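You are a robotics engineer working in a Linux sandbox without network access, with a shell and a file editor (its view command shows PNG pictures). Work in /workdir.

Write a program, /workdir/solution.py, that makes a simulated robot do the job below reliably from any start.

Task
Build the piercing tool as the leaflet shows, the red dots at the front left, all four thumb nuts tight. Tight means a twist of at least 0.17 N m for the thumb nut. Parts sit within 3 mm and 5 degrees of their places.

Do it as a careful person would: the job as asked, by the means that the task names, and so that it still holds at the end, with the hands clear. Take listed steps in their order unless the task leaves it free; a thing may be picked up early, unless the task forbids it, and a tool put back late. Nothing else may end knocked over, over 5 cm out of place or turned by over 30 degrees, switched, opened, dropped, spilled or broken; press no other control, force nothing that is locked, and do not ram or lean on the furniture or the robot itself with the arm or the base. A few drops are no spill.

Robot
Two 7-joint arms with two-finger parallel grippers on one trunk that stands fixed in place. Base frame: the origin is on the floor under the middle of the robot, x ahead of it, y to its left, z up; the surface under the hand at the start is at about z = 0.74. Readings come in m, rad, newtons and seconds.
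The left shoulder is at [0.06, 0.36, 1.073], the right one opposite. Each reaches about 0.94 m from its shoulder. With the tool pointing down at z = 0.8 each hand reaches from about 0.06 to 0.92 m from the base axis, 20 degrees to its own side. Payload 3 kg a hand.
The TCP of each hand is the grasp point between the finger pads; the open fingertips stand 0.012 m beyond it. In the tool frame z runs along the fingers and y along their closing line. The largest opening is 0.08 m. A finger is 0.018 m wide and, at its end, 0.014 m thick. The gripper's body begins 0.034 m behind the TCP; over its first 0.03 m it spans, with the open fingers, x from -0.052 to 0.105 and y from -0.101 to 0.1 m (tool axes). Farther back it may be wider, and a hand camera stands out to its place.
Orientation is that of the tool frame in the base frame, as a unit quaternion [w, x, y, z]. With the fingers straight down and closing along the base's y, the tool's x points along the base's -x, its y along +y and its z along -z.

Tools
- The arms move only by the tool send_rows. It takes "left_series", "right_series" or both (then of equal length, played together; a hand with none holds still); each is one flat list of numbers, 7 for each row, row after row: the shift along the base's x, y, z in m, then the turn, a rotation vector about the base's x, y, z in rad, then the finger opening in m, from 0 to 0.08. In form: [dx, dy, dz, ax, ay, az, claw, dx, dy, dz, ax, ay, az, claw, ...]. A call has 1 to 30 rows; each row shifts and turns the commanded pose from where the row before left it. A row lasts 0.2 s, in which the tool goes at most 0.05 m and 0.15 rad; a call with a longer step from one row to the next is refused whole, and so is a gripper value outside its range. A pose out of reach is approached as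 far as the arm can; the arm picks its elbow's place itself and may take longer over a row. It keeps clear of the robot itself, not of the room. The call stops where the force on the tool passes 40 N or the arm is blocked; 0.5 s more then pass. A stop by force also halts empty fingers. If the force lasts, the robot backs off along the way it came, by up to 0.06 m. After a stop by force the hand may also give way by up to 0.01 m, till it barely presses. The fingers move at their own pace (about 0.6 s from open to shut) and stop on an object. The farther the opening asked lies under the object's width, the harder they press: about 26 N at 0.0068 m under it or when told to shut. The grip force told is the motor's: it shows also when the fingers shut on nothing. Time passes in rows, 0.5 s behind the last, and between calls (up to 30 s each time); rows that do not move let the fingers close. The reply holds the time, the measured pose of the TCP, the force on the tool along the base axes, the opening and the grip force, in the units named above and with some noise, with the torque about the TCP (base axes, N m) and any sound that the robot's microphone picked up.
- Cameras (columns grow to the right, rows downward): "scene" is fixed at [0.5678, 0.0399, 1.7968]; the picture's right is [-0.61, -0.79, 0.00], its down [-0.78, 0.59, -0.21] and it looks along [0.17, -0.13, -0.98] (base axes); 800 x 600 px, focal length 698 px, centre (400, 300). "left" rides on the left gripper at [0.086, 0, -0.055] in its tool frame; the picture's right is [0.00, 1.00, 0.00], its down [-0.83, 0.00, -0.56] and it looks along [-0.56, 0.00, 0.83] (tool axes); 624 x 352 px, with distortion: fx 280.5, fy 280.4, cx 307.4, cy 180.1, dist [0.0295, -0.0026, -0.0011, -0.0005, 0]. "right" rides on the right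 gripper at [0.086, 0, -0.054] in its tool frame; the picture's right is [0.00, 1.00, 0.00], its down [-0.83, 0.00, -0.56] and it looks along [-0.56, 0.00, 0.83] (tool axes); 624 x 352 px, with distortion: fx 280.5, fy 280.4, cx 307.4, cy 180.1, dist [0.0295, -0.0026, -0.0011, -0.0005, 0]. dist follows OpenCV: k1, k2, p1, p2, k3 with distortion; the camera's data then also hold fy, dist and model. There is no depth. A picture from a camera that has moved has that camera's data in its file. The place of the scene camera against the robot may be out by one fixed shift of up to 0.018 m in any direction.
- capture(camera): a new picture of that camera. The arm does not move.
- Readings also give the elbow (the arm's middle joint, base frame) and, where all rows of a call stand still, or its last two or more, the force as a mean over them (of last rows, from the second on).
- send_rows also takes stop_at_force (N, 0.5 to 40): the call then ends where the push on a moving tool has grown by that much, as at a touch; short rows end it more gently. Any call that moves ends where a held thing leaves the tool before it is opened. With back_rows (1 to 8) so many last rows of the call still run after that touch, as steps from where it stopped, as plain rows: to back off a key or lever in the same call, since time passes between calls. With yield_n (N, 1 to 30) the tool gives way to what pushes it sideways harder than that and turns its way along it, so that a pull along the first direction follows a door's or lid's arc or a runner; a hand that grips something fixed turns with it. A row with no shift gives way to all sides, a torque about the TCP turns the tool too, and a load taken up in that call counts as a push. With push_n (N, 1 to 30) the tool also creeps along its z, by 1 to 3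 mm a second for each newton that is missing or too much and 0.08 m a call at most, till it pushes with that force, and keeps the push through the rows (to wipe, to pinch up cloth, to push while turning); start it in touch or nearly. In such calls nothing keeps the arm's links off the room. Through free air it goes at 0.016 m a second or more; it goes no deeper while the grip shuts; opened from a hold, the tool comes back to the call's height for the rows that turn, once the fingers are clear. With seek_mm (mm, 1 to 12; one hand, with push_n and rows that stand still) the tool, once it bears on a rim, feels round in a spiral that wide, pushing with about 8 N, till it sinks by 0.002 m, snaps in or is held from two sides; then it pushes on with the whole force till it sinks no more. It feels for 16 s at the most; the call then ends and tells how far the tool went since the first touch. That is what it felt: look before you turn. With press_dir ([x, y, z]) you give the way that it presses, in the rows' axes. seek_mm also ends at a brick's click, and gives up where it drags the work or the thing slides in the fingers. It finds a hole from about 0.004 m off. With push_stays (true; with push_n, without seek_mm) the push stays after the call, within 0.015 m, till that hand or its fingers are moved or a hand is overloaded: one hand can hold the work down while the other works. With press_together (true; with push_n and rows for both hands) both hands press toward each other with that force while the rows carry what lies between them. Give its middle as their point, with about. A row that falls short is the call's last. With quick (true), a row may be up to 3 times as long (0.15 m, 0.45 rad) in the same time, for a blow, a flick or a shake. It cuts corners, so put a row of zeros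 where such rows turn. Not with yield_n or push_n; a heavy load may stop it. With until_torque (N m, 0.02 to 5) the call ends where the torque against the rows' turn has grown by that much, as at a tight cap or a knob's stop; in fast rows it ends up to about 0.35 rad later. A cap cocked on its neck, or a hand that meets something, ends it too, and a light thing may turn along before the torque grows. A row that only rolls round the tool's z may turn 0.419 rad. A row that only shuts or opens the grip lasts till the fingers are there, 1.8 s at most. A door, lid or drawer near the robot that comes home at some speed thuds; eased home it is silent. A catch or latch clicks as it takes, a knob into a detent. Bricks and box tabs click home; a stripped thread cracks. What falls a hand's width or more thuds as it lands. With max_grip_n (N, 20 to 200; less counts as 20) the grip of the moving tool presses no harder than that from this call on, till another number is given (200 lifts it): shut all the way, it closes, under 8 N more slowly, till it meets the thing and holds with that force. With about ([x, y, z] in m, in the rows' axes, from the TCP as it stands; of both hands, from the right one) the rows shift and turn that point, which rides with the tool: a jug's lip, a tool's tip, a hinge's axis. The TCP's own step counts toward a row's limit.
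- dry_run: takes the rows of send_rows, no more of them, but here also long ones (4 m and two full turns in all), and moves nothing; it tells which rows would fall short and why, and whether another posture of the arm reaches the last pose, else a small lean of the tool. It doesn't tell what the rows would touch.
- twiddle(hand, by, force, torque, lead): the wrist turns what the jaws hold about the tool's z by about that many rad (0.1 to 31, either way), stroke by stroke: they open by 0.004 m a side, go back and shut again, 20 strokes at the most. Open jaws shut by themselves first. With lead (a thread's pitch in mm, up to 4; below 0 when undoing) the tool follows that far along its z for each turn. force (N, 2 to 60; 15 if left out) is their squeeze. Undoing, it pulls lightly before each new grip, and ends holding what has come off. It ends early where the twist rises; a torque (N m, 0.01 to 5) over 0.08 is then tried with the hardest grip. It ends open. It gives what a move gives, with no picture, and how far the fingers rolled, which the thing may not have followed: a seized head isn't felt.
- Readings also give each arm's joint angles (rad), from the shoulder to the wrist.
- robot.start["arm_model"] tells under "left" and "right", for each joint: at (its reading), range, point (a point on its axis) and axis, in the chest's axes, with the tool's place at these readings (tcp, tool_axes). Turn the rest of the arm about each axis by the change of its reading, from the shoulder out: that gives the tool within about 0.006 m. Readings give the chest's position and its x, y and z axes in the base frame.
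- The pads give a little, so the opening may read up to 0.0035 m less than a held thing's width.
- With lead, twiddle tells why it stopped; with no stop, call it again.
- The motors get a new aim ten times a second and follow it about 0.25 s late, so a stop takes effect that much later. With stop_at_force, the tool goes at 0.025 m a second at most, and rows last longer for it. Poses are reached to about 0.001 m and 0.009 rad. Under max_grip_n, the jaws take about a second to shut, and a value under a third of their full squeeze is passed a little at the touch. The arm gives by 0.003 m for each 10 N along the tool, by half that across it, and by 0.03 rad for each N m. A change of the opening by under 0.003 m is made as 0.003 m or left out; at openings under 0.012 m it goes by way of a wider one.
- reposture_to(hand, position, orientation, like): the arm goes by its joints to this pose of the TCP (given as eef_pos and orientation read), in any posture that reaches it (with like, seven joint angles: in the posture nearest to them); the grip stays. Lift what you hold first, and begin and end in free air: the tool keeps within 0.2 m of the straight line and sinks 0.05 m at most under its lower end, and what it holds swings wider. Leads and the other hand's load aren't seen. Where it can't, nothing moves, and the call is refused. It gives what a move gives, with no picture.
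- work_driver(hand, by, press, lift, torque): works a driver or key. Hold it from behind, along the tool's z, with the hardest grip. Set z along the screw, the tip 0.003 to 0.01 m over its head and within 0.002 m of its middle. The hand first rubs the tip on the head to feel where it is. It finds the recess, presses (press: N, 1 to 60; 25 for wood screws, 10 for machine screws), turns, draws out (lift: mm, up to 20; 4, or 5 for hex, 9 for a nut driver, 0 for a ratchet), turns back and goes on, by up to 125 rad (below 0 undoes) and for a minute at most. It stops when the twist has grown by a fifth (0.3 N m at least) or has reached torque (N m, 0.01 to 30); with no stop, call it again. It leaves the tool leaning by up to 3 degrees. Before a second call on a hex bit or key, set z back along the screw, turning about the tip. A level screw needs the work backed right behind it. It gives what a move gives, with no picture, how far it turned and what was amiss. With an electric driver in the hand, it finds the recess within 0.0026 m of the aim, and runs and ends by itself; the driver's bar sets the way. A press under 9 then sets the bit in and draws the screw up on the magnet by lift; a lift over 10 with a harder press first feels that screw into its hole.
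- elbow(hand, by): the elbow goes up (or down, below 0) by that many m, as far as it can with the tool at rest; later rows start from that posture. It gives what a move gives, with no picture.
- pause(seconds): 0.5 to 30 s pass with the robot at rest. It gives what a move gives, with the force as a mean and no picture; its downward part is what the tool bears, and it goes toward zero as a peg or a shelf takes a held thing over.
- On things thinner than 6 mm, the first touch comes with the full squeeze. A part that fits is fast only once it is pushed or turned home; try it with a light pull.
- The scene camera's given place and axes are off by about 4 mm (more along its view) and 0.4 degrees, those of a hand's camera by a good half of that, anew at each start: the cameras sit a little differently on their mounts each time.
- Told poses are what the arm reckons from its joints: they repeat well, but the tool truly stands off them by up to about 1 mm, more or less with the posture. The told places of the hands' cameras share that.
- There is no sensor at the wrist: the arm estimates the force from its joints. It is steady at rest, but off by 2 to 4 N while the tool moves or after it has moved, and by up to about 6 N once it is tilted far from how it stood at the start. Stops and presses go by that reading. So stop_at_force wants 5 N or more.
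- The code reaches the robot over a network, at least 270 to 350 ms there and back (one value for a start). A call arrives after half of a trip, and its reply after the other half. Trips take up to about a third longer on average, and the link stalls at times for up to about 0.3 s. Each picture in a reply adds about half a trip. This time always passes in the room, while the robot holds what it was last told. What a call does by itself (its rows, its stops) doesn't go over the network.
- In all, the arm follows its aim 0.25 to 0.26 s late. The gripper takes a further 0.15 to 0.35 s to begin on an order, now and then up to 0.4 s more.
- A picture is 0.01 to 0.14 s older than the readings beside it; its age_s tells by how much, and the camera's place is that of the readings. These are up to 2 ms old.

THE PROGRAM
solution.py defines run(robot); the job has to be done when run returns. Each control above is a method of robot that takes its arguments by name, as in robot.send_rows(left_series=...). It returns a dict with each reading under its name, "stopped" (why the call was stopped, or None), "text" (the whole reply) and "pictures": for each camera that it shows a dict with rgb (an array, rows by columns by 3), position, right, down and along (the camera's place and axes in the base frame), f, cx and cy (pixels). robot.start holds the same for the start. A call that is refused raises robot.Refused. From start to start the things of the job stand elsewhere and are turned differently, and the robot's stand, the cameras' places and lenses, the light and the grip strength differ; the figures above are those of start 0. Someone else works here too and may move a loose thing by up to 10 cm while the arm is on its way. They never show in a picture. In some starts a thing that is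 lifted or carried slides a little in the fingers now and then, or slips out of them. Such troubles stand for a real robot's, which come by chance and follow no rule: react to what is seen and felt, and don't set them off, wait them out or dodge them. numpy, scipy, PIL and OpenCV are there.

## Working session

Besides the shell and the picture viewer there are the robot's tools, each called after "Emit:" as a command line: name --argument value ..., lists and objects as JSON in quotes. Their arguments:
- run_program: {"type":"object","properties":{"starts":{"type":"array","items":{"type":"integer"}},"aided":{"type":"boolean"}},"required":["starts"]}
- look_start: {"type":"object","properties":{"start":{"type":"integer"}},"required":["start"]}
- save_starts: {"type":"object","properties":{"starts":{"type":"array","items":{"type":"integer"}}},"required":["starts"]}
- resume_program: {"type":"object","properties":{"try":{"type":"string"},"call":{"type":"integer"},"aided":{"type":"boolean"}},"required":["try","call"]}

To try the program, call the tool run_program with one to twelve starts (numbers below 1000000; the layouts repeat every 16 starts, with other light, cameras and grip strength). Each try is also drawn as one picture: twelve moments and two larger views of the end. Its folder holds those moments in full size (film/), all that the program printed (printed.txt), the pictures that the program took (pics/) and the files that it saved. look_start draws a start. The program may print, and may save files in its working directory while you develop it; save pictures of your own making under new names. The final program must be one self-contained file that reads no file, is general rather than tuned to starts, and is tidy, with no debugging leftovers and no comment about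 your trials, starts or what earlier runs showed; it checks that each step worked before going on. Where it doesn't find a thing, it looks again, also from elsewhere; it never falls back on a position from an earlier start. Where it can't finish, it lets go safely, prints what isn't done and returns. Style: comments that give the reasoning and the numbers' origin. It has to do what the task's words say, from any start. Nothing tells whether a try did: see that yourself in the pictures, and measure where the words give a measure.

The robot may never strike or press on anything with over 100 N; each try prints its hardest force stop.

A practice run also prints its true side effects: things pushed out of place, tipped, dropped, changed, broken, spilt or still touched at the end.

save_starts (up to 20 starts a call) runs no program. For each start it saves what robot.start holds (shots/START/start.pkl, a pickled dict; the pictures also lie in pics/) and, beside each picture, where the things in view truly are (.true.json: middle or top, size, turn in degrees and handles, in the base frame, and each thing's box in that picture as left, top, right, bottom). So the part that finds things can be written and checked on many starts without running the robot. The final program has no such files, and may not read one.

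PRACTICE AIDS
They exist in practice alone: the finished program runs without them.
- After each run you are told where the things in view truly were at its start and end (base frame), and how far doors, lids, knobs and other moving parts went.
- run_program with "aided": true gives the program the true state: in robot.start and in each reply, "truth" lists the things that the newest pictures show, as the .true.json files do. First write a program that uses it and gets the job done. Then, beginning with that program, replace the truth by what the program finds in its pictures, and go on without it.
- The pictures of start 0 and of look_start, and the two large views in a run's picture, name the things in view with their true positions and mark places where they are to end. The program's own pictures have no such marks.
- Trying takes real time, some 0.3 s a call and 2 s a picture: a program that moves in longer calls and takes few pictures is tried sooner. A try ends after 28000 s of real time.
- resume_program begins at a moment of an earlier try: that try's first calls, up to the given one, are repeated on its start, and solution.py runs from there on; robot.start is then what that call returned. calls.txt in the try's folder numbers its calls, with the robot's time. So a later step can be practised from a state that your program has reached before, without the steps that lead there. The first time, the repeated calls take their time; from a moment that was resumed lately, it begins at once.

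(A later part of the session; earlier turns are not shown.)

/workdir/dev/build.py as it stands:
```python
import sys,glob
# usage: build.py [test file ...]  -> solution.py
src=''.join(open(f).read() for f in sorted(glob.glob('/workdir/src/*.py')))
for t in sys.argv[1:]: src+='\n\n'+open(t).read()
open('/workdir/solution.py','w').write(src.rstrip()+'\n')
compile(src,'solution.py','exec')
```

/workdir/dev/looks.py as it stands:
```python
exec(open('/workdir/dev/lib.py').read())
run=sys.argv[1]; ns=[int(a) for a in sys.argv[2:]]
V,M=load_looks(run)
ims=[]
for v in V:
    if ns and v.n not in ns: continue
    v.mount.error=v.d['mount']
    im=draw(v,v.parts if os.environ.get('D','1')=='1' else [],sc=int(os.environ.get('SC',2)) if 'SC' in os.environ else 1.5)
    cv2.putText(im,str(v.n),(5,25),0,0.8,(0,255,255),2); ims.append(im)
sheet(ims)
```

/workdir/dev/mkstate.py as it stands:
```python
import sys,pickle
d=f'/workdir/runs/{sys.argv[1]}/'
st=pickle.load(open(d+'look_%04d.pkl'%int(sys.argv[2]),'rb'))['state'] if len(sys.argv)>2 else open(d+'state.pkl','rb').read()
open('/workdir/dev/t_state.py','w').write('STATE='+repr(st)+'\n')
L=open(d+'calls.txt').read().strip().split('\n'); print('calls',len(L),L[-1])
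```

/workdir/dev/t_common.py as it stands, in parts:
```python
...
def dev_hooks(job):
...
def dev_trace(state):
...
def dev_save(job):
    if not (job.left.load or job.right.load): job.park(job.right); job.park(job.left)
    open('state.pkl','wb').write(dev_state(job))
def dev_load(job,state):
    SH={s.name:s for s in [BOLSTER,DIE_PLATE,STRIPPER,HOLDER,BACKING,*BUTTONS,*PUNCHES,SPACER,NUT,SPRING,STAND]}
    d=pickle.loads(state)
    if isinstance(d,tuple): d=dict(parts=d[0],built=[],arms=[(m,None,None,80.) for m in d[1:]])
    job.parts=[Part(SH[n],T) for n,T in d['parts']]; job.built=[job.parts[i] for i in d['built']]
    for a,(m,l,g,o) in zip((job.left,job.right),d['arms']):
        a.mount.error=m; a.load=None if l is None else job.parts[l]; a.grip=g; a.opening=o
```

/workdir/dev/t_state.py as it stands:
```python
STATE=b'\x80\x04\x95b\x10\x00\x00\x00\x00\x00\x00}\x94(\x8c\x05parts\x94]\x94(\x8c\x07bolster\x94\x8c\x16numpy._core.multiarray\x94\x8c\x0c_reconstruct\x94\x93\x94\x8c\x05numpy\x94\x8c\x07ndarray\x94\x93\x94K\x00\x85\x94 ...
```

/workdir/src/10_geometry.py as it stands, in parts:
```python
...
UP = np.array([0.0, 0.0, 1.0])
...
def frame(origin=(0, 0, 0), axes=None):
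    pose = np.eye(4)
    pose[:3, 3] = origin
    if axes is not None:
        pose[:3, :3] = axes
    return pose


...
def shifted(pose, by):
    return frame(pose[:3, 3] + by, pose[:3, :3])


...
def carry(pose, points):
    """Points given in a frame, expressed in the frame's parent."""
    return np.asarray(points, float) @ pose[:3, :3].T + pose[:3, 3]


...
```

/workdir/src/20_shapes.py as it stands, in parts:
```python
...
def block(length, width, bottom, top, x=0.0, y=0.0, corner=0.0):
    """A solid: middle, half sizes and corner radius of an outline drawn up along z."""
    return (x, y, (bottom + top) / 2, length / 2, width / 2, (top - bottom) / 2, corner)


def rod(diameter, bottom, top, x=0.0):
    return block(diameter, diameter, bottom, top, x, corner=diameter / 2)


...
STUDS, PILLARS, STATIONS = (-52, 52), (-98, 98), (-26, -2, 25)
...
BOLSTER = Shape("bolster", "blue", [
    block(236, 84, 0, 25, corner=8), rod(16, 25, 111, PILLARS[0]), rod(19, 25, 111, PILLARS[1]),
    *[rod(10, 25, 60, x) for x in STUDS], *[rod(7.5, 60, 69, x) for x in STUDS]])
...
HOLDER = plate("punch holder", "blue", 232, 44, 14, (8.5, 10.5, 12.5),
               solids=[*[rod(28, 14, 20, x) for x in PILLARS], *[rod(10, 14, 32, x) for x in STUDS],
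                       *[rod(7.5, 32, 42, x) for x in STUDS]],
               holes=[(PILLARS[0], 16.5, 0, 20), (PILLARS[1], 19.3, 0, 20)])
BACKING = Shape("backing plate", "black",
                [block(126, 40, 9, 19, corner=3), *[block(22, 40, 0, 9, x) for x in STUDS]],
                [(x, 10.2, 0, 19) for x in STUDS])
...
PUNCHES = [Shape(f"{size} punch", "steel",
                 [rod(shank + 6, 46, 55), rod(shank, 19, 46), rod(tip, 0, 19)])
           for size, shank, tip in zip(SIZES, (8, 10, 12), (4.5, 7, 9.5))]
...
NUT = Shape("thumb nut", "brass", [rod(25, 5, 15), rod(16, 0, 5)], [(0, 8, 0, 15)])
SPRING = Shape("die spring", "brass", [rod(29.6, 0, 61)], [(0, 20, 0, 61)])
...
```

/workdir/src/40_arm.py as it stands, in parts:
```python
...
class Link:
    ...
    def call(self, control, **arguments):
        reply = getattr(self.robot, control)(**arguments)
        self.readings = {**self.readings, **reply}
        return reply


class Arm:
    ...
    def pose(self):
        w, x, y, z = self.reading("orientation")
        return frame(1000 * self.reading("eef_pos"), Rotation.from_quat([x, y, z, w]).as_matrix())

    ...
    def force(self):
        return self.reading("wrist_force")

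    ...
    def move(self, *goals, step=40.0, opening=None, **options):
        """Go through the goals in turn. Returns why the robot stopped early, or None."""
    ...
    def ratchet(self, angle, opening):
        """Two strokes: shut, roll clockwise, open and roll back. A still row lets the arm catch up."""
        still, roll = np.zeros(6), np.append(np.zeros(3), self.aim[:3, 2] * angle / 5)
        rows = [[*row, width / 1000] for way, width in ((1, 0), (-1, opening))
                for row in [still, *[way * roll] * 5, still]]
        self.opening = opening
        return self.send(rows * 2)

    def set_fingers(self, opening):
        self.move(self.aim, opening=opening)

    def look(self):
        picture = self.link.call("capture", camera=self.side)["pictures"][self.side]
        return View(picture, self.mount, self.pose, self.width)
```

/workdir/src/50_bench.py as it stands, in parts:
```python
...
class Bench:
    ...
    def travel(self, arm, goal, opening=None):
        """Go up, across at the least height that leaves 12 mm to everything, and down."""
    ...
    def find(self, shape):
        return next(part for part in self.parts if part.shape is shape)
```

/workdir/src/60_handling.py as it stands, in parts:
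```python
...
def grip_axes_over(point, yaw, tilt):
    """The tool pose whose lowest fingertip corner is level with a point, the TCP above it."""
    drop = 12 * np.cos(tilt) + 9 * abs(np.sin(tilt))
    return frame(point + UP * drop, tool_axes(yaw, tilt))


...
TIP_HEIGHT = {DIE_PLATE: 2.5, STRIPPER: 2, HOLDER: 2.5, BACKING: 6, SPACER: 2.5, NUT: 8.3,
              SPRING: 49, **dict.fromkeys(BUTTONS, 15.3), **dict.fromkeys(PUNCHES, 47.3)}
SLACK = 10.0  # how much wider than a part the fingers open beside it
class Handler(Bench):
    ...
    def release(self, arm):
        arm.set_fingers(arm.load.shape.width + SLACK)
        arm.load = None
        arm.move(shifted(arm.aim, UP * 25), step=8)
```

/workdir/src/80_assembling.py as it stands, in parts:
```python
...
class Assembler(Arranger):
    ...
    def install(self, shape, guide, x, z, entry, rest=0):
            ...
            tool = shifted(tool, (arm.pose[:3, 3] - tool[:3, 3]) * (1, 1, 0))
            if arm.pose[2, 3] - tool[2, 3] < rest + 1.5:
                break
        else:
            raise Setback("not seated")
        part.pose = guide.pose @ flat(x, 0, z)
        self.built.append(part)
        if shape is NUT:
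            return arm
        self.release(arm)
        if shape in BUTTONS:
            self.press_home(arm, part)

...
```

```bash
cd /workdir && python3 - <<'EOF'
p='src/80_assembling.py'; s=open(p).read()
s=s.replace('''            return arm
''','''            return self.screw_down(arm, seat)
''')
s+='''
    def screw_down(self, arm, seat):
        tool, rise = arm.pose, (arm.pose @ arm.grip)[2, 3] - seat[2, 3]
        arm.load = None
        arm.move(shifted(tool, -UP))
        for stroke in range(2, 24, 2):
            arm.ratchet(1.9, 32)
            arm.move(shifted(tool, -UP * min(rise - 0.5, 0.38 * (stroke + 1))))
        r = arm.link.call('twiddle', hand=arm.side, by=0.7, force=15, lead=1.25, torque=0.18)
        print('   tw', r['stopped'], r['fingers rolled'], r['strokes'])
        arm.aim, arm.opening = arm.pose, 38
        arm.move(shifted(arm.aim, UP * 30), step=8)
'''
open(p,'w').write(s)
EOF
python3 dev/mkstate.py 028_start0; cat > dev/t_a.py <<'EOF'
def run(robot):
    job=Assembler(robot); st=dev_hooks(job); dev_trace(st); t=time.time(); dev_load(job,STATE)
    try:
        for x in PILLARS: job.install(SPRING,BOLSTER,x,25,87)
        job.install(HOLDER,BOLSTER,0,86,26)
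        for b,x in zip(PUNCHES,STATIONS): job.install(b,HOLDER,x,-32,46)
        job.install(BACKING,HOLDER,0,14,28)
        for x in STUDS: job.install(NUT,HOLDER,x,33,9,7.5)
    except Setback as e: print('SETBACK',e)
    dev_save(job); print(st['n'],time.time()-t)
EOF
python3 dev/build.py dev/t_common.py dev/t_state.py dev/t_a.py
```

```text
calls 447 447 1142.1 s send_rows
```

Emit:
resume_program --try "028_start0" --call 447 --aided true

```text
start 0: the program ran to its end; ended at 1302 s after 69 calls; force stops 0; side effects: press punch small is still touched; picture: runs/029_start0/film.png
truly, at the start (base frame, m): bolster middle [0.793, -0.109, 0.796], turned -82.0 degrees; die plate middle [0.901, -0.27, 0.747], turned -92.0 degrees; small die button middle [0.678, 0.186, 0.751], turned -86.0 degrees; small punch middle [0.881, 0.172, 0.773], turned -118.0 degrees; medium die button middle [0.754, 0.067, 0.751], turned -124.0 degrees; medium punch middle [0.857, 0.128, 0.773], turned -118.0 degrees; large die button middle [0.782, 0.107, 0.751], turned -69.0 degrees; large punch middle [0.904, 0.216, 0.773], turned -118.0 degrees; spacer middle [0.608, -0.054, 0.746], turned -90.0 degrees; spacer middle [0.679, 0.127, 0.746], turned -55.0 degrees; stripper plate middle [0.75, -0.371, 0.745], turned -88.0 degrees; die spring middle [0.624, 0.12, 0.77], turned -118.0 degrees; die spring middle [0.719, 0.175, 0.77], turned -81.0 degrees; punch holder middle [0.767, -0.509, 0.761], turned -16.0 degrees; backing plate middle [0.654, -0.356, 0.75], turned -126.0 degrees; thumb nut middle [0.703, -0.031, 0.747], turned -60.0 degrees
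truly, at the end (base frame, m): bolster middle [0.699, -0.047, 0.796], turned -91.0 degrees; die plate middle [0.699, -0.047, 0.772], turned -91.0 degrees; small punch middle [0.699, -0.021, 0.824], turned -25.0 degrees; medium punch middle [0.857, 0.128, 0.773], turned -118.0 degrees; large punch middle [0.904, 0.216, 0.773], turned -118.0 degrees; spacer middle [0.698, -0.099, 0.785], turned -109.0 degrees; stripper plate middle [0.698, -0.047, 0.796], turned -91.0 degrees; die spring middle [0.697, -0.145, 0.795], turned 91.0 degrees; die spring middle [0.699, 0.053, 0.795], turned -91.0 degrees; punch holder middle [0.698, -0.047, 0.847], turned -91.0 degrees; backing plate middle [0.654, -0.356, 0.75], turned -126.0 degrees; thumb nut middle [0.6, 0.011, 0.747], turned -20.0 degrees; thumb nut middle [0.71, -0.21, 0.747], turned -104.0 degrees; thumb nut middle [0.699, 0.005, 0.808], turned -12.0 degrees; thumb nut middle [0.698, -0.099, 0.808], turned -37.0 degrees; punch block middle [0.881, 0.172, 0.758], turned -118.0 degrees
== die spring left tilt 0.0 yaw -70.0
  width 29.3 guide [ 0.06 -0.88 -0.45] [-0.08 -0.03  0.36] [0.84 0.86] grip [-1.73 -0.05 -0.23] [ 0.17 -1.39  0.01] [0.81 0.68]
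   above [-0.22  0.37 89.74] [ 0.21 -0.02  0.1 ] [ 0.1  1.5 -0.2] 
   down [-0.12  0.27  1.04] [ 0.21 -0.02  0.1 ] [0.4 2.5 0.3] stopped in row 16 (left hand):
== die spring left tilt 11.0 yaw -221.0
  width 29.5 guide [ 0.07 -0.43 -0.34] [-0.06  0.06  0.14] [0.82 0.65] grip [-0.3  -0.04  0.11] [ 0.06 -0.99  0.02] [0.76 0.83]
   above [ 0.82 -0.12 89.27] [ 0.16 -0.01 -0.15] [ 1.4  2.3 -0.9] 
   down [ 0.02 -0.42  0.87] [ 0.16 -0.01 -0.15] [-0.1  1.5  0.1] stopped in row 16 (left hand):
== punch holder right tilt 0.0 yaw 89.0
  width 44.0 guide [0. 0. 0.] [0. 0. 0.] [0. 0.] grip [-0.15  0.03  0.1 ] [ 0.02  0.17 -0.07] [0.69 0.87]
   above [ 1.48  0.91 28.5 ] [-0.01 -0.18  0.08] [ 0.6 -1.3 -3.3] 
   down [ 1.24  0.07 24.3 ] [-0.17 -0.02  0.08] [-0.2 -3.  -2.7] stopped in row 6 (right hand):
STOP 47 stopped in row 1 (right hand): it sank and bears again, or is held from two sides; the commanded pose is now the measured one
   seek [-0.08 -1.22 -0.1 ] [0.23 0.06 0.08] [ 0.2 -1.5 -2.4]  it sank and bears again, or i
== small punch left tilt 19.0 yaw -101.0
  width 12.5 guide [ 0.08 -0.75 -0.72] [-0.11 -0.08  0.31] [0.73 0.82] grip [-0.01  0.02 -0.  ] [-0.    0.09 -0.  ] [0.38 0.8 ]
   above [ 0.26  0.53 47.02] [-0.1  -0.4  -0.36] [0.  1.8 1. ] 
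   down [0.01 0.23 3.12] [-0.1  -0.25 -0.24] [0.5 1.9 1.7] stopped in row 25 (left hand):
STOP 65 stopped in row 1 (left hand): it sank and bears again, or is held from two sides; the commanded pose is now the measured one
   seek [-0.06  0.08  3.13] [-0.33 -1.03 -0.38] [-0.5  0.   1.7] it sank and bears again, or is
   down [-0.35  0.48  3.12] [ 0.04 -0.57 -0.38] [-0.1  0.4  2.2] stopped in row 3 (left hand): 
STOP 67 stopped in row 1 (left hand): it sank and bears again, or is held from two sides; the commanded pose is now the measured one
   seek [ 0.34 -0.46  3.22] [-0.09 -0.09 -0.21] [-3.1  2.4  1.2] it sank and bears again, or is
   down [ 0.24 -0.36  3.12] [-0.09 -0.09 -0.21] [-1.1  2.4  1.4] stopped in row 3 (left hand): 
STOP 69 stopped in row 1 (left hand): it sank and bears again, or is held from two sides; the commanded pose is now the measured one
   seek [-0.1  -0.13  3.23] [-0.34 -1.    0.37] [0.6 1.4 1.5] it sank and bears again, or is
SETBACK not seated
69 186.71138310432434
```

```bash
cd /workdir; cat runs/029_start0/printed.txt
```

```text
== die spring left tilt 0.0 yaw -70.0
  width 29.3 guide [ 0.06 -0.88 -0.45] [-0.08 -0.03  0.36] [0.84 0.86] grip [-1.73 -0.05 -0.23] [ 0.17 -1.39  0.01] [0.81 0.68]
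   above [-0.22  0.37 89.74] [ 0.21 -0.02  0.1 ] [ 0.1  1.5 -0.2] 
   down [-0.12  0.27  1.04] [ 0.21 -0.02  0.1 ] [0.4 2.5 0.3] stopped in row 16 (left hand):
== die spring left tilt 11.0 yaw -221.0
  width 29.5 guide [ 0.07 -0.43 -0.34] [-0.06  0.06  0.14] [0.82 0.65] grip [-0.3  -0.04  0.11] [ 0.06 -0.99  0.02] [0.76 0.83]
   above [ 0.82 -0.12 89.27] [ 0.16 -0.01 -0.15] [ 1.4  2.3 -0.9] 
   down [ 0.02 -0.42  0.87] [ 0.16 -0.01 -0.15] [-0.1  1.5  0.1] stopped in row 16 (left hand):
== punch holder right tilt 0.0 yaw 89.0
  width 44.0 guide [0. 0. 0.] [0. 0. 0.] [0. 0.] grip [-0.15  0.03  0.1 ] [ 0.02  0.17 -0.07] [0.69 0.87]
   above [ 1.48  0.91 28.5 ] [-0.01 -0.18  0.08] [ 0.6 -1.3 -3.3] 
   down [ 1.24  0.07 24.3 ] [-0.17 -0.02  0.08] [-0.2 -3.  -2.7] stopped in row 6 (right hand):
STOP 47 stopped in row 1 (right hand): it sank and bears again, or is held from two sides; the commanded pose is now the measured one
   seek [-0.08 -1.22 -0.1 ] [0.23 0.06 0.08] [ 0.2 -1.5 -2.4]  it sank and bears again, or i
== small punch left tilt 19.0 yaw -101.0
  width 12.5 guide [ 0.08 -0.75 -0.72] [-0.11 -0.08  0.31] [0.73 0.82] grip [-0.01  0.02 -0.  ] [-0.    0.09 -0.  ] [0.38 0.8 ]
   above [ 0.26  0.53 47.02] [-0.1  -0.4  -0.36] [0.  1.8 1. ] 
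   down [0.01 0.23 3.12] [-0.1  -0.25 -0.24] [0.5 1.9 1.7] stopped in row 25 (left hand):
STOP 65 stopped in row 1 (left hand): it sank and bears again, or is held from two sides; the commanded pose is now the measured one
   seek [-0.06  0.08  3.13] [-0.33 -1.03 -0.38] [-0.5  0.   1.7] it sank and bears again, or is
   down [-0.35  0.48  3.12] [ 0.04 -0.57 -0.38] [-0.1  0.4  2.2] stopped in row 3 (left hand): 
STOP 67 stopped in row 1 (left hand): it sank and bears again, or is held from two sides; the commanded pose is now the measured one
   seek [ 0.34 -0.46  3.22] [-0.09 -0.09 -0.21] [-3.1  2.4  1.2] it sank and bears again, or is
   down [ 0.24 -0.36  3.12] [-0.09 -0.09 -0.21] [-1.1  2.4  1.4] stopped in row 3 (left hand): 
STOP 69 stopped in row 1 (left hand): it sank and bears again, or is held from two sides; the commanded pose is now the measured one
   seek [-0.1  -0.13  3.23] [-0.34 -1.    0.37] [0.6 1.4 1.5] it sank and bears again, or is
SETBACK not seated
69 186.71138310432434
```

```bash
cd /workdir && ls runs/029_start0/look*; cat > dev/t_b.py <<'EOF'
def run(robot):
    job=Assembler(robot); st=dev_hooks(job); dev_trace(st); t=time.time(); dev_load(job,STATE)
    arm=job.left; arm.look(); part=arm.load; part.pose=arm.pose@arm.grip
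    job.release(arm); arm.look()
    def tr(): print([(t['foot_top_z'],t['yaw'],t['tilt']) for t in arm.link.readings['truth'] if t['name'] in('small punch','punch holder')])
    tr()
    top=carry(job.find(HOLDER).pose,(-26,0,23)); tool=grip_axes_over(top,-np.pi/2,0)
    job.travel(arm,shifted(tool,UP*12),opening=0)
    arm.move(shifted(tool, UP * 4), step=2)
    for _ in range(14):
        stopped = arm.move(shifted(arm.aim, 0.4 * arm.force * (1, 1, 0) - 1.5 * UP))
        print(arm.pose[:3, 3] - tool[:3, 3], arm.force, stopped)
        if stopped or arm.force[2] > 28: break
    arm.look(); tr()
    arm.move(frame(arm.pose[:3, 3], tool[:3, :3]), shifted(tool, UP * 25), step=5); arm.set_fingers(60); arm.look(); tr()
    job.built.append(part); dev_save(job)
EOF
python3 dev/mkstate.py 029_start0;  python3 dev/build.py dev/t_common.py dev/t_state.py dev/t_b.py
```

```text
runs/029_start0/look_0002.pkl
runs/029_start0/look_0011.pkl
runs/029_start0/look_0018.pkl
runs/029_start0/look_0026.pkl
runs/029_start0/look_0036.pkl
runs/029_start0/look_0044.pkl
runs/029_start0/look_0052.pkl
runs/029_start0/look_0062.pkl
calls 516 516 1301.4 s send_rows
```

Emit:
resume_program --try "029_start0" --call 516 --aided true

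```text
start 0: the program ran to its end; ended at 1334 s after 26 calls; force stops 0; side effects: none; picture: runs/030_start0/film.png
truly, at the start (base frame, m): bolster middle [0.793, -0.109, 0.796], turned -82.0 degrees; die plate middle [0.901, -0.27, 0.747], turned -92.0 degrees; small die button middle [0.678, 0.186, 0.751], turned -86.0 degrees; small punch middle [0.881, 0.172, 0.773], turned -118.0 degrees; medium die button middle [0.754, 0.067, 0.751], turned -124.0 degrees; medium punch middle [0.857, 0.128, 0.773], turned -118.0 degrees; large die button middle [0.782, 0.107, 0.751], turned -69.0 degrees; large punch middle [0.904, 0.216, 0.773], turned -118.0 degrees; spacer middle [0.608, -0.054, 0.746], turned -90.0 degrees; spacer middle [0.679, 0.127, 0.746], turned -55.0 degrees; stripper plate middle [0.75, -0.371, 0.745], turned -88.0 degrees; die spring middle [0.624, 0.12, 0.77], turned -118.0 degrees; die spring middle [0.719, 0.175, 0.77], turned -81.0 degrees; punch holder middle [0.767, -0.509, 0.761], turned -16.0 degrees; backing plate middle [0.654, -0.356, 0.75], turned -126.0 degrees; thumb nut middle [0.703, -0.031, 0.747], turned -60.0 degrees
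truly, at the end (base frame, m): bolster middle [0.699, -0.047, 0.796], turned -91.0 degrees; die plate middle [0.699, -0.047, 0.772], turned -91.0 degrees; small punch middle [0.699, -0.021, 0.823], turned -25.0 degrees; medium punch middle [0.857, 0.128, 0.773], turned -118.0 degrees; large punch middle [0.904, 0.216, 0.773], turned -118.0 degrees; spacer middle [0.698, -0.099, 0.785], turned -109.0 degrees; stripper plate middle [0.698, -0.047, 0.796], turned -91.0 degrees; die spring middle [0.697, -0.145, 0.795], turned 91.0 degrees; die spring middle [0.699, 0.053, 0.795], turned -91.0 degrees; punch holder middle [0.698, -0.047, 0.847], turned -91.0 degrees; backing plate middle [0.654, -0.356, 0.75], turned -126.0 degrees; thumb nut middle [0.6, 0.011, 0.747], turned -20.0 degrees; thumb nut middle [0.71, -0.21, 0.747], turned -104.0 degrees; thumb nut middle [0.699, 0.005, 0.808], turned -12.0 degrees; thumb nut middle [0.698, -0.099, 0.808], turned -37.0 degrees
[([0.796, 0.851], -25.0, 0), ([0.826, 0.868], -91.0, 0)]
[-0.14 -0.24  2.9 ] [-0.3  1.5  0. ] None
[0.06 1.06 2.1 ] [0.1 1.3 2. ] None
[0.06 1.06 2.1 ] [1.2 0.9 4.2] None
[0.56 1.16 2.1 ] [-1.8  1.   6.3] None
[0.36 1.16 2.1 ] [0.9 0.1 8.5] None
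[0.56 1.16 2.1 ] [-2.7  1.  10.8] None
[0.46 1.26 2.1 ] [-0.7  1.5 13.2] None
[0.36 1.26 2.1 ] [ 0.5 -1.2 14.2] None
[0.36 1.26 2.1 ] [ 0.3  0.7 17.4] None
[0.36 1.26 2.  ] [-1.3  0.  18.9] None
[0.36 1.26 2.  ] [-1.1  1.7 20.7] None
[0.36 1.26 2.  ] [-0.5 -0.6 23.4] None
[0.36 1.26 2.  ] [-1.   1.5 27. ] None
[0.36 1.26 2.  ] [-2.5  0.7 28.3] None
[([0.796, 0.851], -25.0, 0), ([0.826, 0.868], -91.0, 0)]
[([0.796, 0.851], -25.0, 0), ([0.826, 0.868], -91.0, 0)]
```

```bash
cd /workdir; SC=2 D=0 python3 dev/looks.py 030_start0; python3 -c "
import cv2; im=cv2.imread('/workdir/v/a.png'); h=704
ims=[im[i*h:(i+1)*h,250:1000] for i in range(4)]
import numpy as np; cv2.imwrite('/workdir/v/a.png',np.vstack([np.hstack(ims[:2]),np.hstack(ims[2:])]))"
```

```text
(no output)
```

View /workdir/v/a.png

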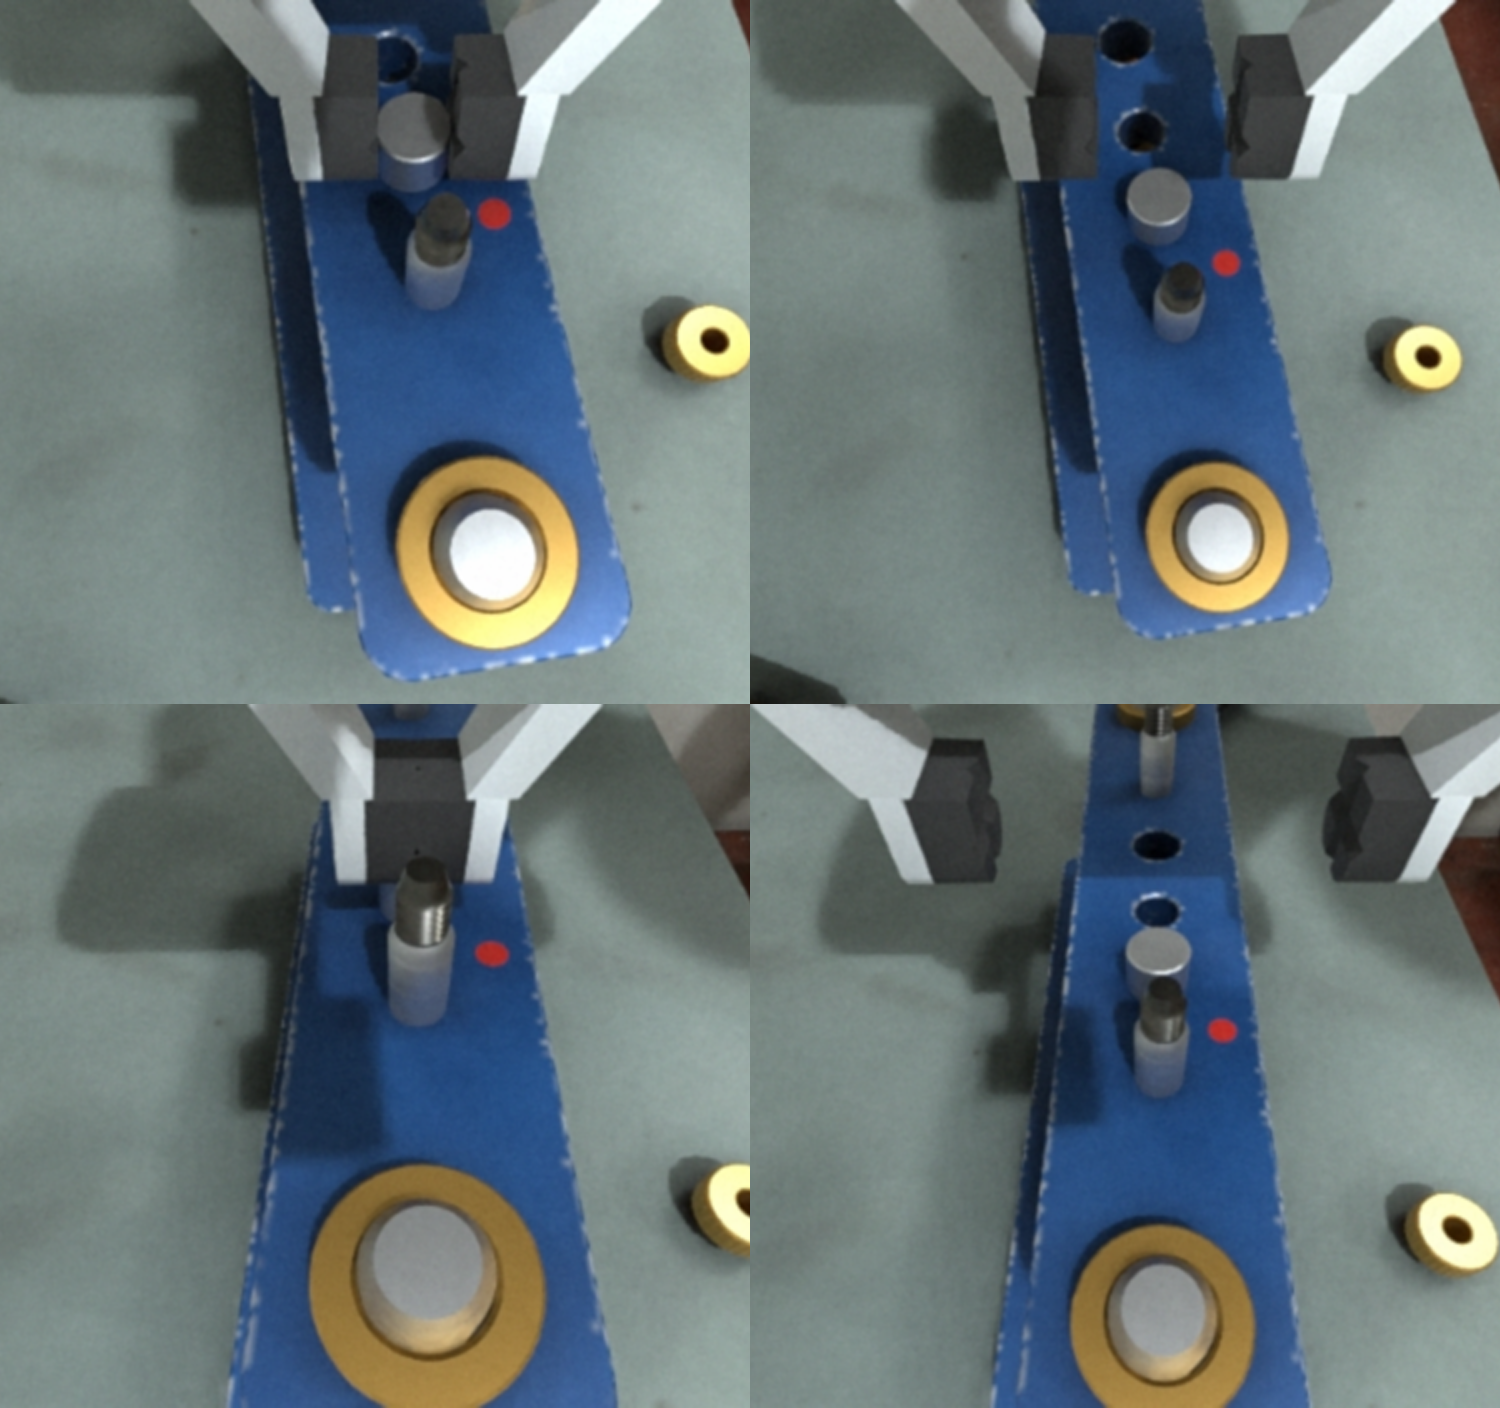

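```bash
cd /workdir && python3 - <<'EOF'
p='src/20_shapes.py'; s=open(p).read()
s=s.replace("[block(126, 40, 9, 19, corner=3), *[block(22, 40, 0, 9, x) for x in STUDS]]","[block(126, 40, 11, 19, corner=3), *[block(22, 40, 0, 11, x) for x in STUDS]]")
s=s.replace("[rod(shank + 6, 46, 55), rod(shank, 19, 46), rod(tip, 0, 19)]","[rod(shank + 6, 44, 55), rod(shank, 19, 44), rod(tip, 0, 19)]")
open(p,'w').write(s)
p='src/60_handling.py'; s=open(p).read()
s=s.replace("PUNCHES, 47.3","PUNCHES, 45.5")
open(p,'w').write(s)
EOF
python3 dev/mkstate.py 030_start0; cat > dev/t_a.py <<'EOF'
def run(robot):
    job=Assembler(robot); st=dev_hooks(job); dev_trace(st); t=time.time(); dev_load(job,STATE)
    try:
        for b,x in list(zip(PUNCHES,STATIONS))[1:]: job.install(b,HOLDER,x,-30,44)
        job.install(BACKING,HOLDER,0,14,28)
        for x in STUDS: job.install(NUT,HOLDER,x,33,9,7.5)
    except Setback as e: print('SETBACK',e)
    dev_save(job); print(st['n'],time.time()-t)
EOF
python3 dev/build.py dev/t_common.py dev/t_state.py dev/t_a.py
```

```text
calls 542 542 1333.5 s send_rows
```

Emit:
resume_program --try "030_start0" --call 542 --aided true

```text
start 0: the program ran to its end; ended at 1724 s after 126 calls; force stops 0; side effects: none; picture: runs/031_start0/film.png
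truly, at the start (base frame, m): bolster middle [0.793, -0.109, 0.796], turned -82.0 degrees; die plate middle [0.901, -0.27, 0.747], turned -92.0 degrees; small die button middle [0.678, 0.186, 0.751], turned -86.0 degrees; small punch middle [0.881, 0.172, 0.773], turned -118.0 degrees; medium die button middle [0.754, 0.067, 0.751], turned -124.0 degrees; medium punch middle [0.857, 0.128, 0.773], turned -118.0 degrees; large die button middle [0.782, 0.107, 0.751], turned -69.0 degrees; large punch middle [0.904, 0.216, 0.773], turned -118.0 degrees; spacer middle [0.608, -0.054, 0.746], turned -90.0 degrees; spacer middle [0.679, 0.127, 0.746], turned -55.0 degrees; stripper plate middle [0.75, -0.371, 0.745], turned -88.0 degrees; die spring middle [0.624, 0.12, 0.77], turned -118.0 degrees; die spring middle [0.719, 0.175, 0.77], turned -81.0 degrees; punch holder middle [0.767, -0.509, 0.761], turned -16.0 degrees; backing plate middle [0.654, -0.356, 0.75], turned -126.0 degrees; thumb nut middle [0.703, -0.031, 0.747], turned -60.0 degrees
truly, at the end (base frame, m): bolster middle [0.698, -0.047, 0.796], turned -91.0 degrees; die plate middle [0.698, -0.047, 0.772], turned -91.0 degrees; small punch middle [0.699, -0.021, 0.823], turned -25.0 degrees; medium punch middle [0.698, -0.045, 0.823], turned -30.0 degrees; large punch middle [0.698, -0.072, 0.823], turned -57.0 degrees; spacer middle [0.698, -0.099, 0.785], turned -109.0 degrees; stripper plate middle [0.698, -0.047, 0.796], turned -91.0 degrees; die spring middle [0.697, -0.145, 0.795], turned 92.0 degrees; die spring middle [0.699, 0.053, 0.795], turned -91.0 degrees; punch holder middle [0.698, -0.047, 0.847], turned -91.0 degrees; backing plate middle [0.698, -0.047, 0.85], turned -91.0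 degrees; thumb nut middle [0.699, 0.005, 0.867], turned 77.0 degrees; thumb nut middle [0.697, -0.099, 0.867], turned 72.0 degrees; thumb nut middle [0.699, 0.005, 0.808], turned -12.0 degrees; thumb nut middle [0.698, -0.099, 0.808], turned -37.0 degrees
== medium punch left tilt 11.0 yaw -100.0
  width 14.8 guide [-0.07 -0.47 -0.26] [-0.01  0.01  0.02] [0.77 0.85] grip [-0.13  0.02 -0.02] [ 0.02 -0.01  0.  ] [0.62 0.89]
   above [ 0.67  0.28 46.25] [ 0.29 -0.2   0.09] [0.6 0.  0.5] 
   down [ 0.3   0.09 -0.05] [ 0.31 -0.04  0.11] [-0.3  2.2  0.7] stopped in row 25 (left hand):
== large punch left tilt 19.0 yaw -121.0
  width 16.9 guide [-0.07 -0.18 -0.52] [ 0.06 -0.07  0.07] [0.68 0.88] grip [ 0.05  0.01 -0.01] [-0.02  0.2  -0.01] [0.54 0.78]
   above [ 0.64  0.57 45.65] [-0.06  0.03  0.19] [-1.   1.  -1.5] 
   down [0.14 0.07 0.45] [-0.06  0.03  0.19] [-0.9  1.1 -0.2] stopped in row 25 (left hand):
== backing plate right tilt 0.0 yaw 89.0
  width 39.9 guide [ 0.44 -0.49  0.19] [-0.02 -0.   -0.22] [0.88 0.95] grip [ 0.27  0.16 -0.06] [0.04 0.15 0.01] [0.77 0.57]
   above [-0.31 -0.45 29.97] [-0.12  0.1   0.14] [ 0.1 -0.7 -3.9] 
   down [-0.31 -0.35 -0.23] [-0.12  0.1   0.14] [ 0.3 -0.5 -1.5] stopped in row 17 (right hand)
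== thumb nut right tilt 0.0 yaw 69.0
  width 23.900000000000002 guide [-0.54 -0.18 -0.27] [-0.01 -0.   -0.22] [0.63 0.73] grip [ 0.94 -0.    0.03] [-0.02 -0.11 -0.  ] [0.49 0.95]
   above [ 0.11  1.08 10.83] [0.06 0.31 0.05] [ 0.8 -0.3  0.1] 
   down [0.25 0.67 8.74] [0.03 0.2  0.05] [ 0.  -0.9  1.3] stopped in row 4 (right hand):
STOP 86 the twist at the wrist rose to the torque asked for
   tw the twist at the wrist rose to the torque asked for 0.035 2
== thumb nut right tilt 0.0 yaw 70.0
  width 23.8 guide [-1.63 -1.03 -1.08] [ 0.43 -0.24 -0.42] [0.64 0.75] grip [-0.67 -0.02  0.03] [-0.01  1.27  0.  ] [0.52 0.91]
   above [ 0.07  1.66 10.17] [ 0.18 -0.    0.29] [-1.5 -0.7  0.6] 
   down [0.01 1.55 8.67] [ 0.15 -0.11  0.15] [-1.1 -0.7  0.9] stopped in row 4 (right hand):
STOP 124 the twist at the wrist rose to the torque asked for
   tw the twist at the wrist rose to the torque asked for 0.244 2
126 594.5866603851318
```

```bash
cd /workdir; head -12 runs/031_start0/printed.txt
```

```text
== medium punch left tilt 11.0 yaw -100.0
  width 14.8 guide [-0.07 -0.47 -0.26] [-0.01  0.01  0.02] [0.77 0.85] grip [-0.13  0.02 -0.02] [ 0.02 -0.01  0.  ] [0.62 0.89]
   above [ 0.67  0.28 46.25] [ 0.29 -0.2   0.09] [0.6 0.  0.5] 
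   down [ 0.3   0.09 -0.05] [ 0.31 -0.04  0.11] [-0.3  2.2  0.7] stopped in row 25 (left hand):
== large punch left tilt 19.0 yaw -121.0
  width 16.9 guide [-0.07 -0.18 -0.52] [ 0.06 -0.07  0.07] [0.68 0.88] grip [ 0.05  0.01 -0.01] [-0.02  0.2  -0.01] [0.54 0.78]
   above [ 0.64  0.57 45.65] [-0.06  0.03  0.19] [-1.   1.  -1.5] 
   down [0.14 0.07 0.45] [-0.06  0.03  0.19] [-0.9  1.1 -0.2] stopped in row 25 (left hand):
== backing plate right tilt 0.0 yaw 89.0
  width 39.9 guide [ 0.44 -0.49  0.19] [-0.02 -0.   -0.22] [0.88 0.95] grip [ 0.27  0.16 -0.06] [0.04 0.15 0.01] [0.77 0.57]
   above [-0.31 -0.45 29.97] [-0.12  0.1   0.14] [ 0.1 -0.7 -3.9] 
   down [-0.31 -0.35 -0.23] [-0.12  0.1   0.14] [ 0.3 -0.5 -1.5] stopped in row 17 (right hand)
```

```bash
cd /workdir; ls runs/031_start0 | head -40; sed -n '58,90p' runs/031_start0/trace.txt | cut -c1-170
```

```text
calls.txt
film
film.png
look_0002.pkl
look_0011.pkl
look_0019.pkl
look_0027.pkl
look_0035.pkl
look_0043.pkl
look_0051.pkl
look_0060.pkl
look_0090.pkl
look_0098.pkl
pics
printed.txt
solution.py
state.pkl
trace.txt
58 send_rows right 16 [99.39 -5.15  0.  ] 0.0 {} -> [699.1   6.5 904.1] F [0.9, -1.1, -0.2] w 23.9  
59 send_rows right 1 [  0.   0. -10.] 0.0 {} -> [699.2   6.3 894.5] F [1.1, -0.7, 0.5] w 23.9  
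60 capture right 1 [0. 0. 0.] 0.0 {'camera': 'right'} -> [699.2   6.3 894.5] F [1.1, -0.7, 0.5] w 23.9  
61 send_rows right 3 [-1.35  0.37 -4.24] 0.0 {} -> [698.2   7.  889.9] F [0.8, -0.3, 0.1] w 23.9  
62 send_rows right 4 [ 0.   0.  -6.5] 0.0 {'stop_at_force': 6} -> [698.3   6.6 887.8] F [0.0, -0.9, 1.3] w 23.4 stopped in row 4 (right hand): the force on the tool chang
63 send_rows right 1 [ 0.  0. -1.] 0.0 {} -> [698.2   6.6 887.8] F [-0.4, -1.0, 3.8] w 23.4  
64 send_rows right 28 [0. 0. 0.] 32.0 {} -> [698.4   6.6 886.8] F [0.4, -0.4, 0.9] w 32.1  
65 send_rows right 1 [ 0.    0.   -0.14] 32.0 {} -> [698.3   6.7 886.9] F [0.4, -0.5, 0.7] w 32.1  
66 send_rows right 28 [0. 0. 0.] 32.0 {} -> [698.1   6.7 886.6] F [0.2, -0.9, 1.0] w 31.6  
67 send_rows right 1 [ 0.    0.   -0.76] 32.0 {} -> [697.8   6.6 885.7] F [-0.1, -0.8, 1.3] w 31.6  
68 send_rows right 28 [0. 0. 0.] 32.0 {} -> [698.6   6.3 885.5] F [0.2, -0.5, 0.0] w 32.3  
69 send_rows right 1 [ 0.    0.   -0.76] 32.0 {} -> [698.4   6.6 885.8] F [0.1, -0.5, 0.2] w 32.3  
70 send_rows right 28 [0. 0. 0.] 32.0 {} -> [698.4   6.8 885.6] F [0.5, 0.5, 0.6] w 32.5  
71 send_rows right 1 [ 0.    0.   -0.76] 32.0 {} -> [698.1   6.7 884.3] F [0.6, 0.1, 0.3] w 32.5  
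72 send_rows right 28 [0. 0. 0.] 32.0 {} -> [698.3   6.6 884.3] F [0.4, 0.3, 0.6] w 31.6  
73 send_rows right 1 [ 0.    0.   -0.76] 32.0 {} -> [698.2   6.7 883.1] F [0.7, 0.3, 0.7] w 31.6  
74 send_rows right 28 [0. 0. 0.] 32.0 {} -> [698.1   6.5 883.3] F [0.8, -1.1, 1.0] w 31.6  
75 send_rows right 1 [ 0.    0.   -0.76] 32.0 {} -> [698.    6.7 882.4] F [0.9, -0.9, 1.1] w 31.6  
76 send_rows right 28 [0. 0. 0.] 32.0 {} -> [698.1   6.7 882.8] F [0.7, -1.1, 0.5] w 31.8  
77 send_rows right 1 [ 0.    0.   -0.76] 32.0 {} -> [698.3   6.6 882. ] F [0.7, -1.2, 0.6] w 31.8  
78 send_rows right 28 [0. 0. 0.] 32.0 {} -> [698.    6.6 881.9] F [1.2, -2.1, 0.7] w 32.2  
79 send_rows right 1 [ 0.    0.   -0.76] 32.0 {} -> [697.7   6.5 880.8] F [1.2, -2.1, 0.7] w 32.2  
80 send_rows right 28 [0. 0. 0.] 32.0 {} -> [698.1   6.4 881.1] F [1.3, -0.6, 1.0] w 31.8  
81 send_rows right 1 [ 0.    0.   -0.76] 32.0 {} -> [698.1   6.6 880.2] F [1.5, -0.6, 1.1] w 31.8  
82 send_rows right 28 [0. 0. 0.] 32.0 {} -> [697.7   6.8 880.5] F [0.9, -1.4, 1.1] w 32.2  
83 send_rows right 1 [ 0.    0.   -0.76] 32.0 {} -> [697.8   7.  879.6] F [1.5, -1.4, 1.1] w 32.2  
84 send_rows right 28 [0. 0. 0.] 32.0 {} -> [697.8   6.5 879.3] F [0.1, -1.1, -0.5] w 32.3  
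85 send_rows right 1 [ 0.    0.   -0.26] 32.0 {} -> [697.7   6.5 879.3] F [0.3, -1.2, -0.6] w 32.3  
86 twiddle right 1 [0. 0. 0.] 0.0 {'hand': 'right', 'by': 0.7, 'force': 15, 'lead': 1.25, 'torque': 0.18} -> [697.6   6.9 878.9] F [0.4, -0.2, 1.1] w 38.2 the twist at th
87 send_rows right 4 [ 0.  0. 30.] 38.0 {} -> [697.5   6.8 908.9] F [0.6, -0.4, 1.0] w 38.2  
88 send_rows right 24 [  11.99 -216.83  -15.9 ] 80.0 {} -> [ 709.3 -209.6  891.8] F [1.5, -1.0, 1.2] w 79.9  
89 send_rows right 9 [   0.     0.  -102.7] 80.0 {} -> [ 709.4 -209.3  789.9] F [-0.4, -1.3, 0.8] w 79.9  
90 capture right 1 [0. 0. 0.] 0.0 {'camera': 'right'} -> [ 709.4 -209.3  789.9] F [-0.4, -1.3, 0.8] w 79.9  
```

View /workdir/runs/031_start0/film.png

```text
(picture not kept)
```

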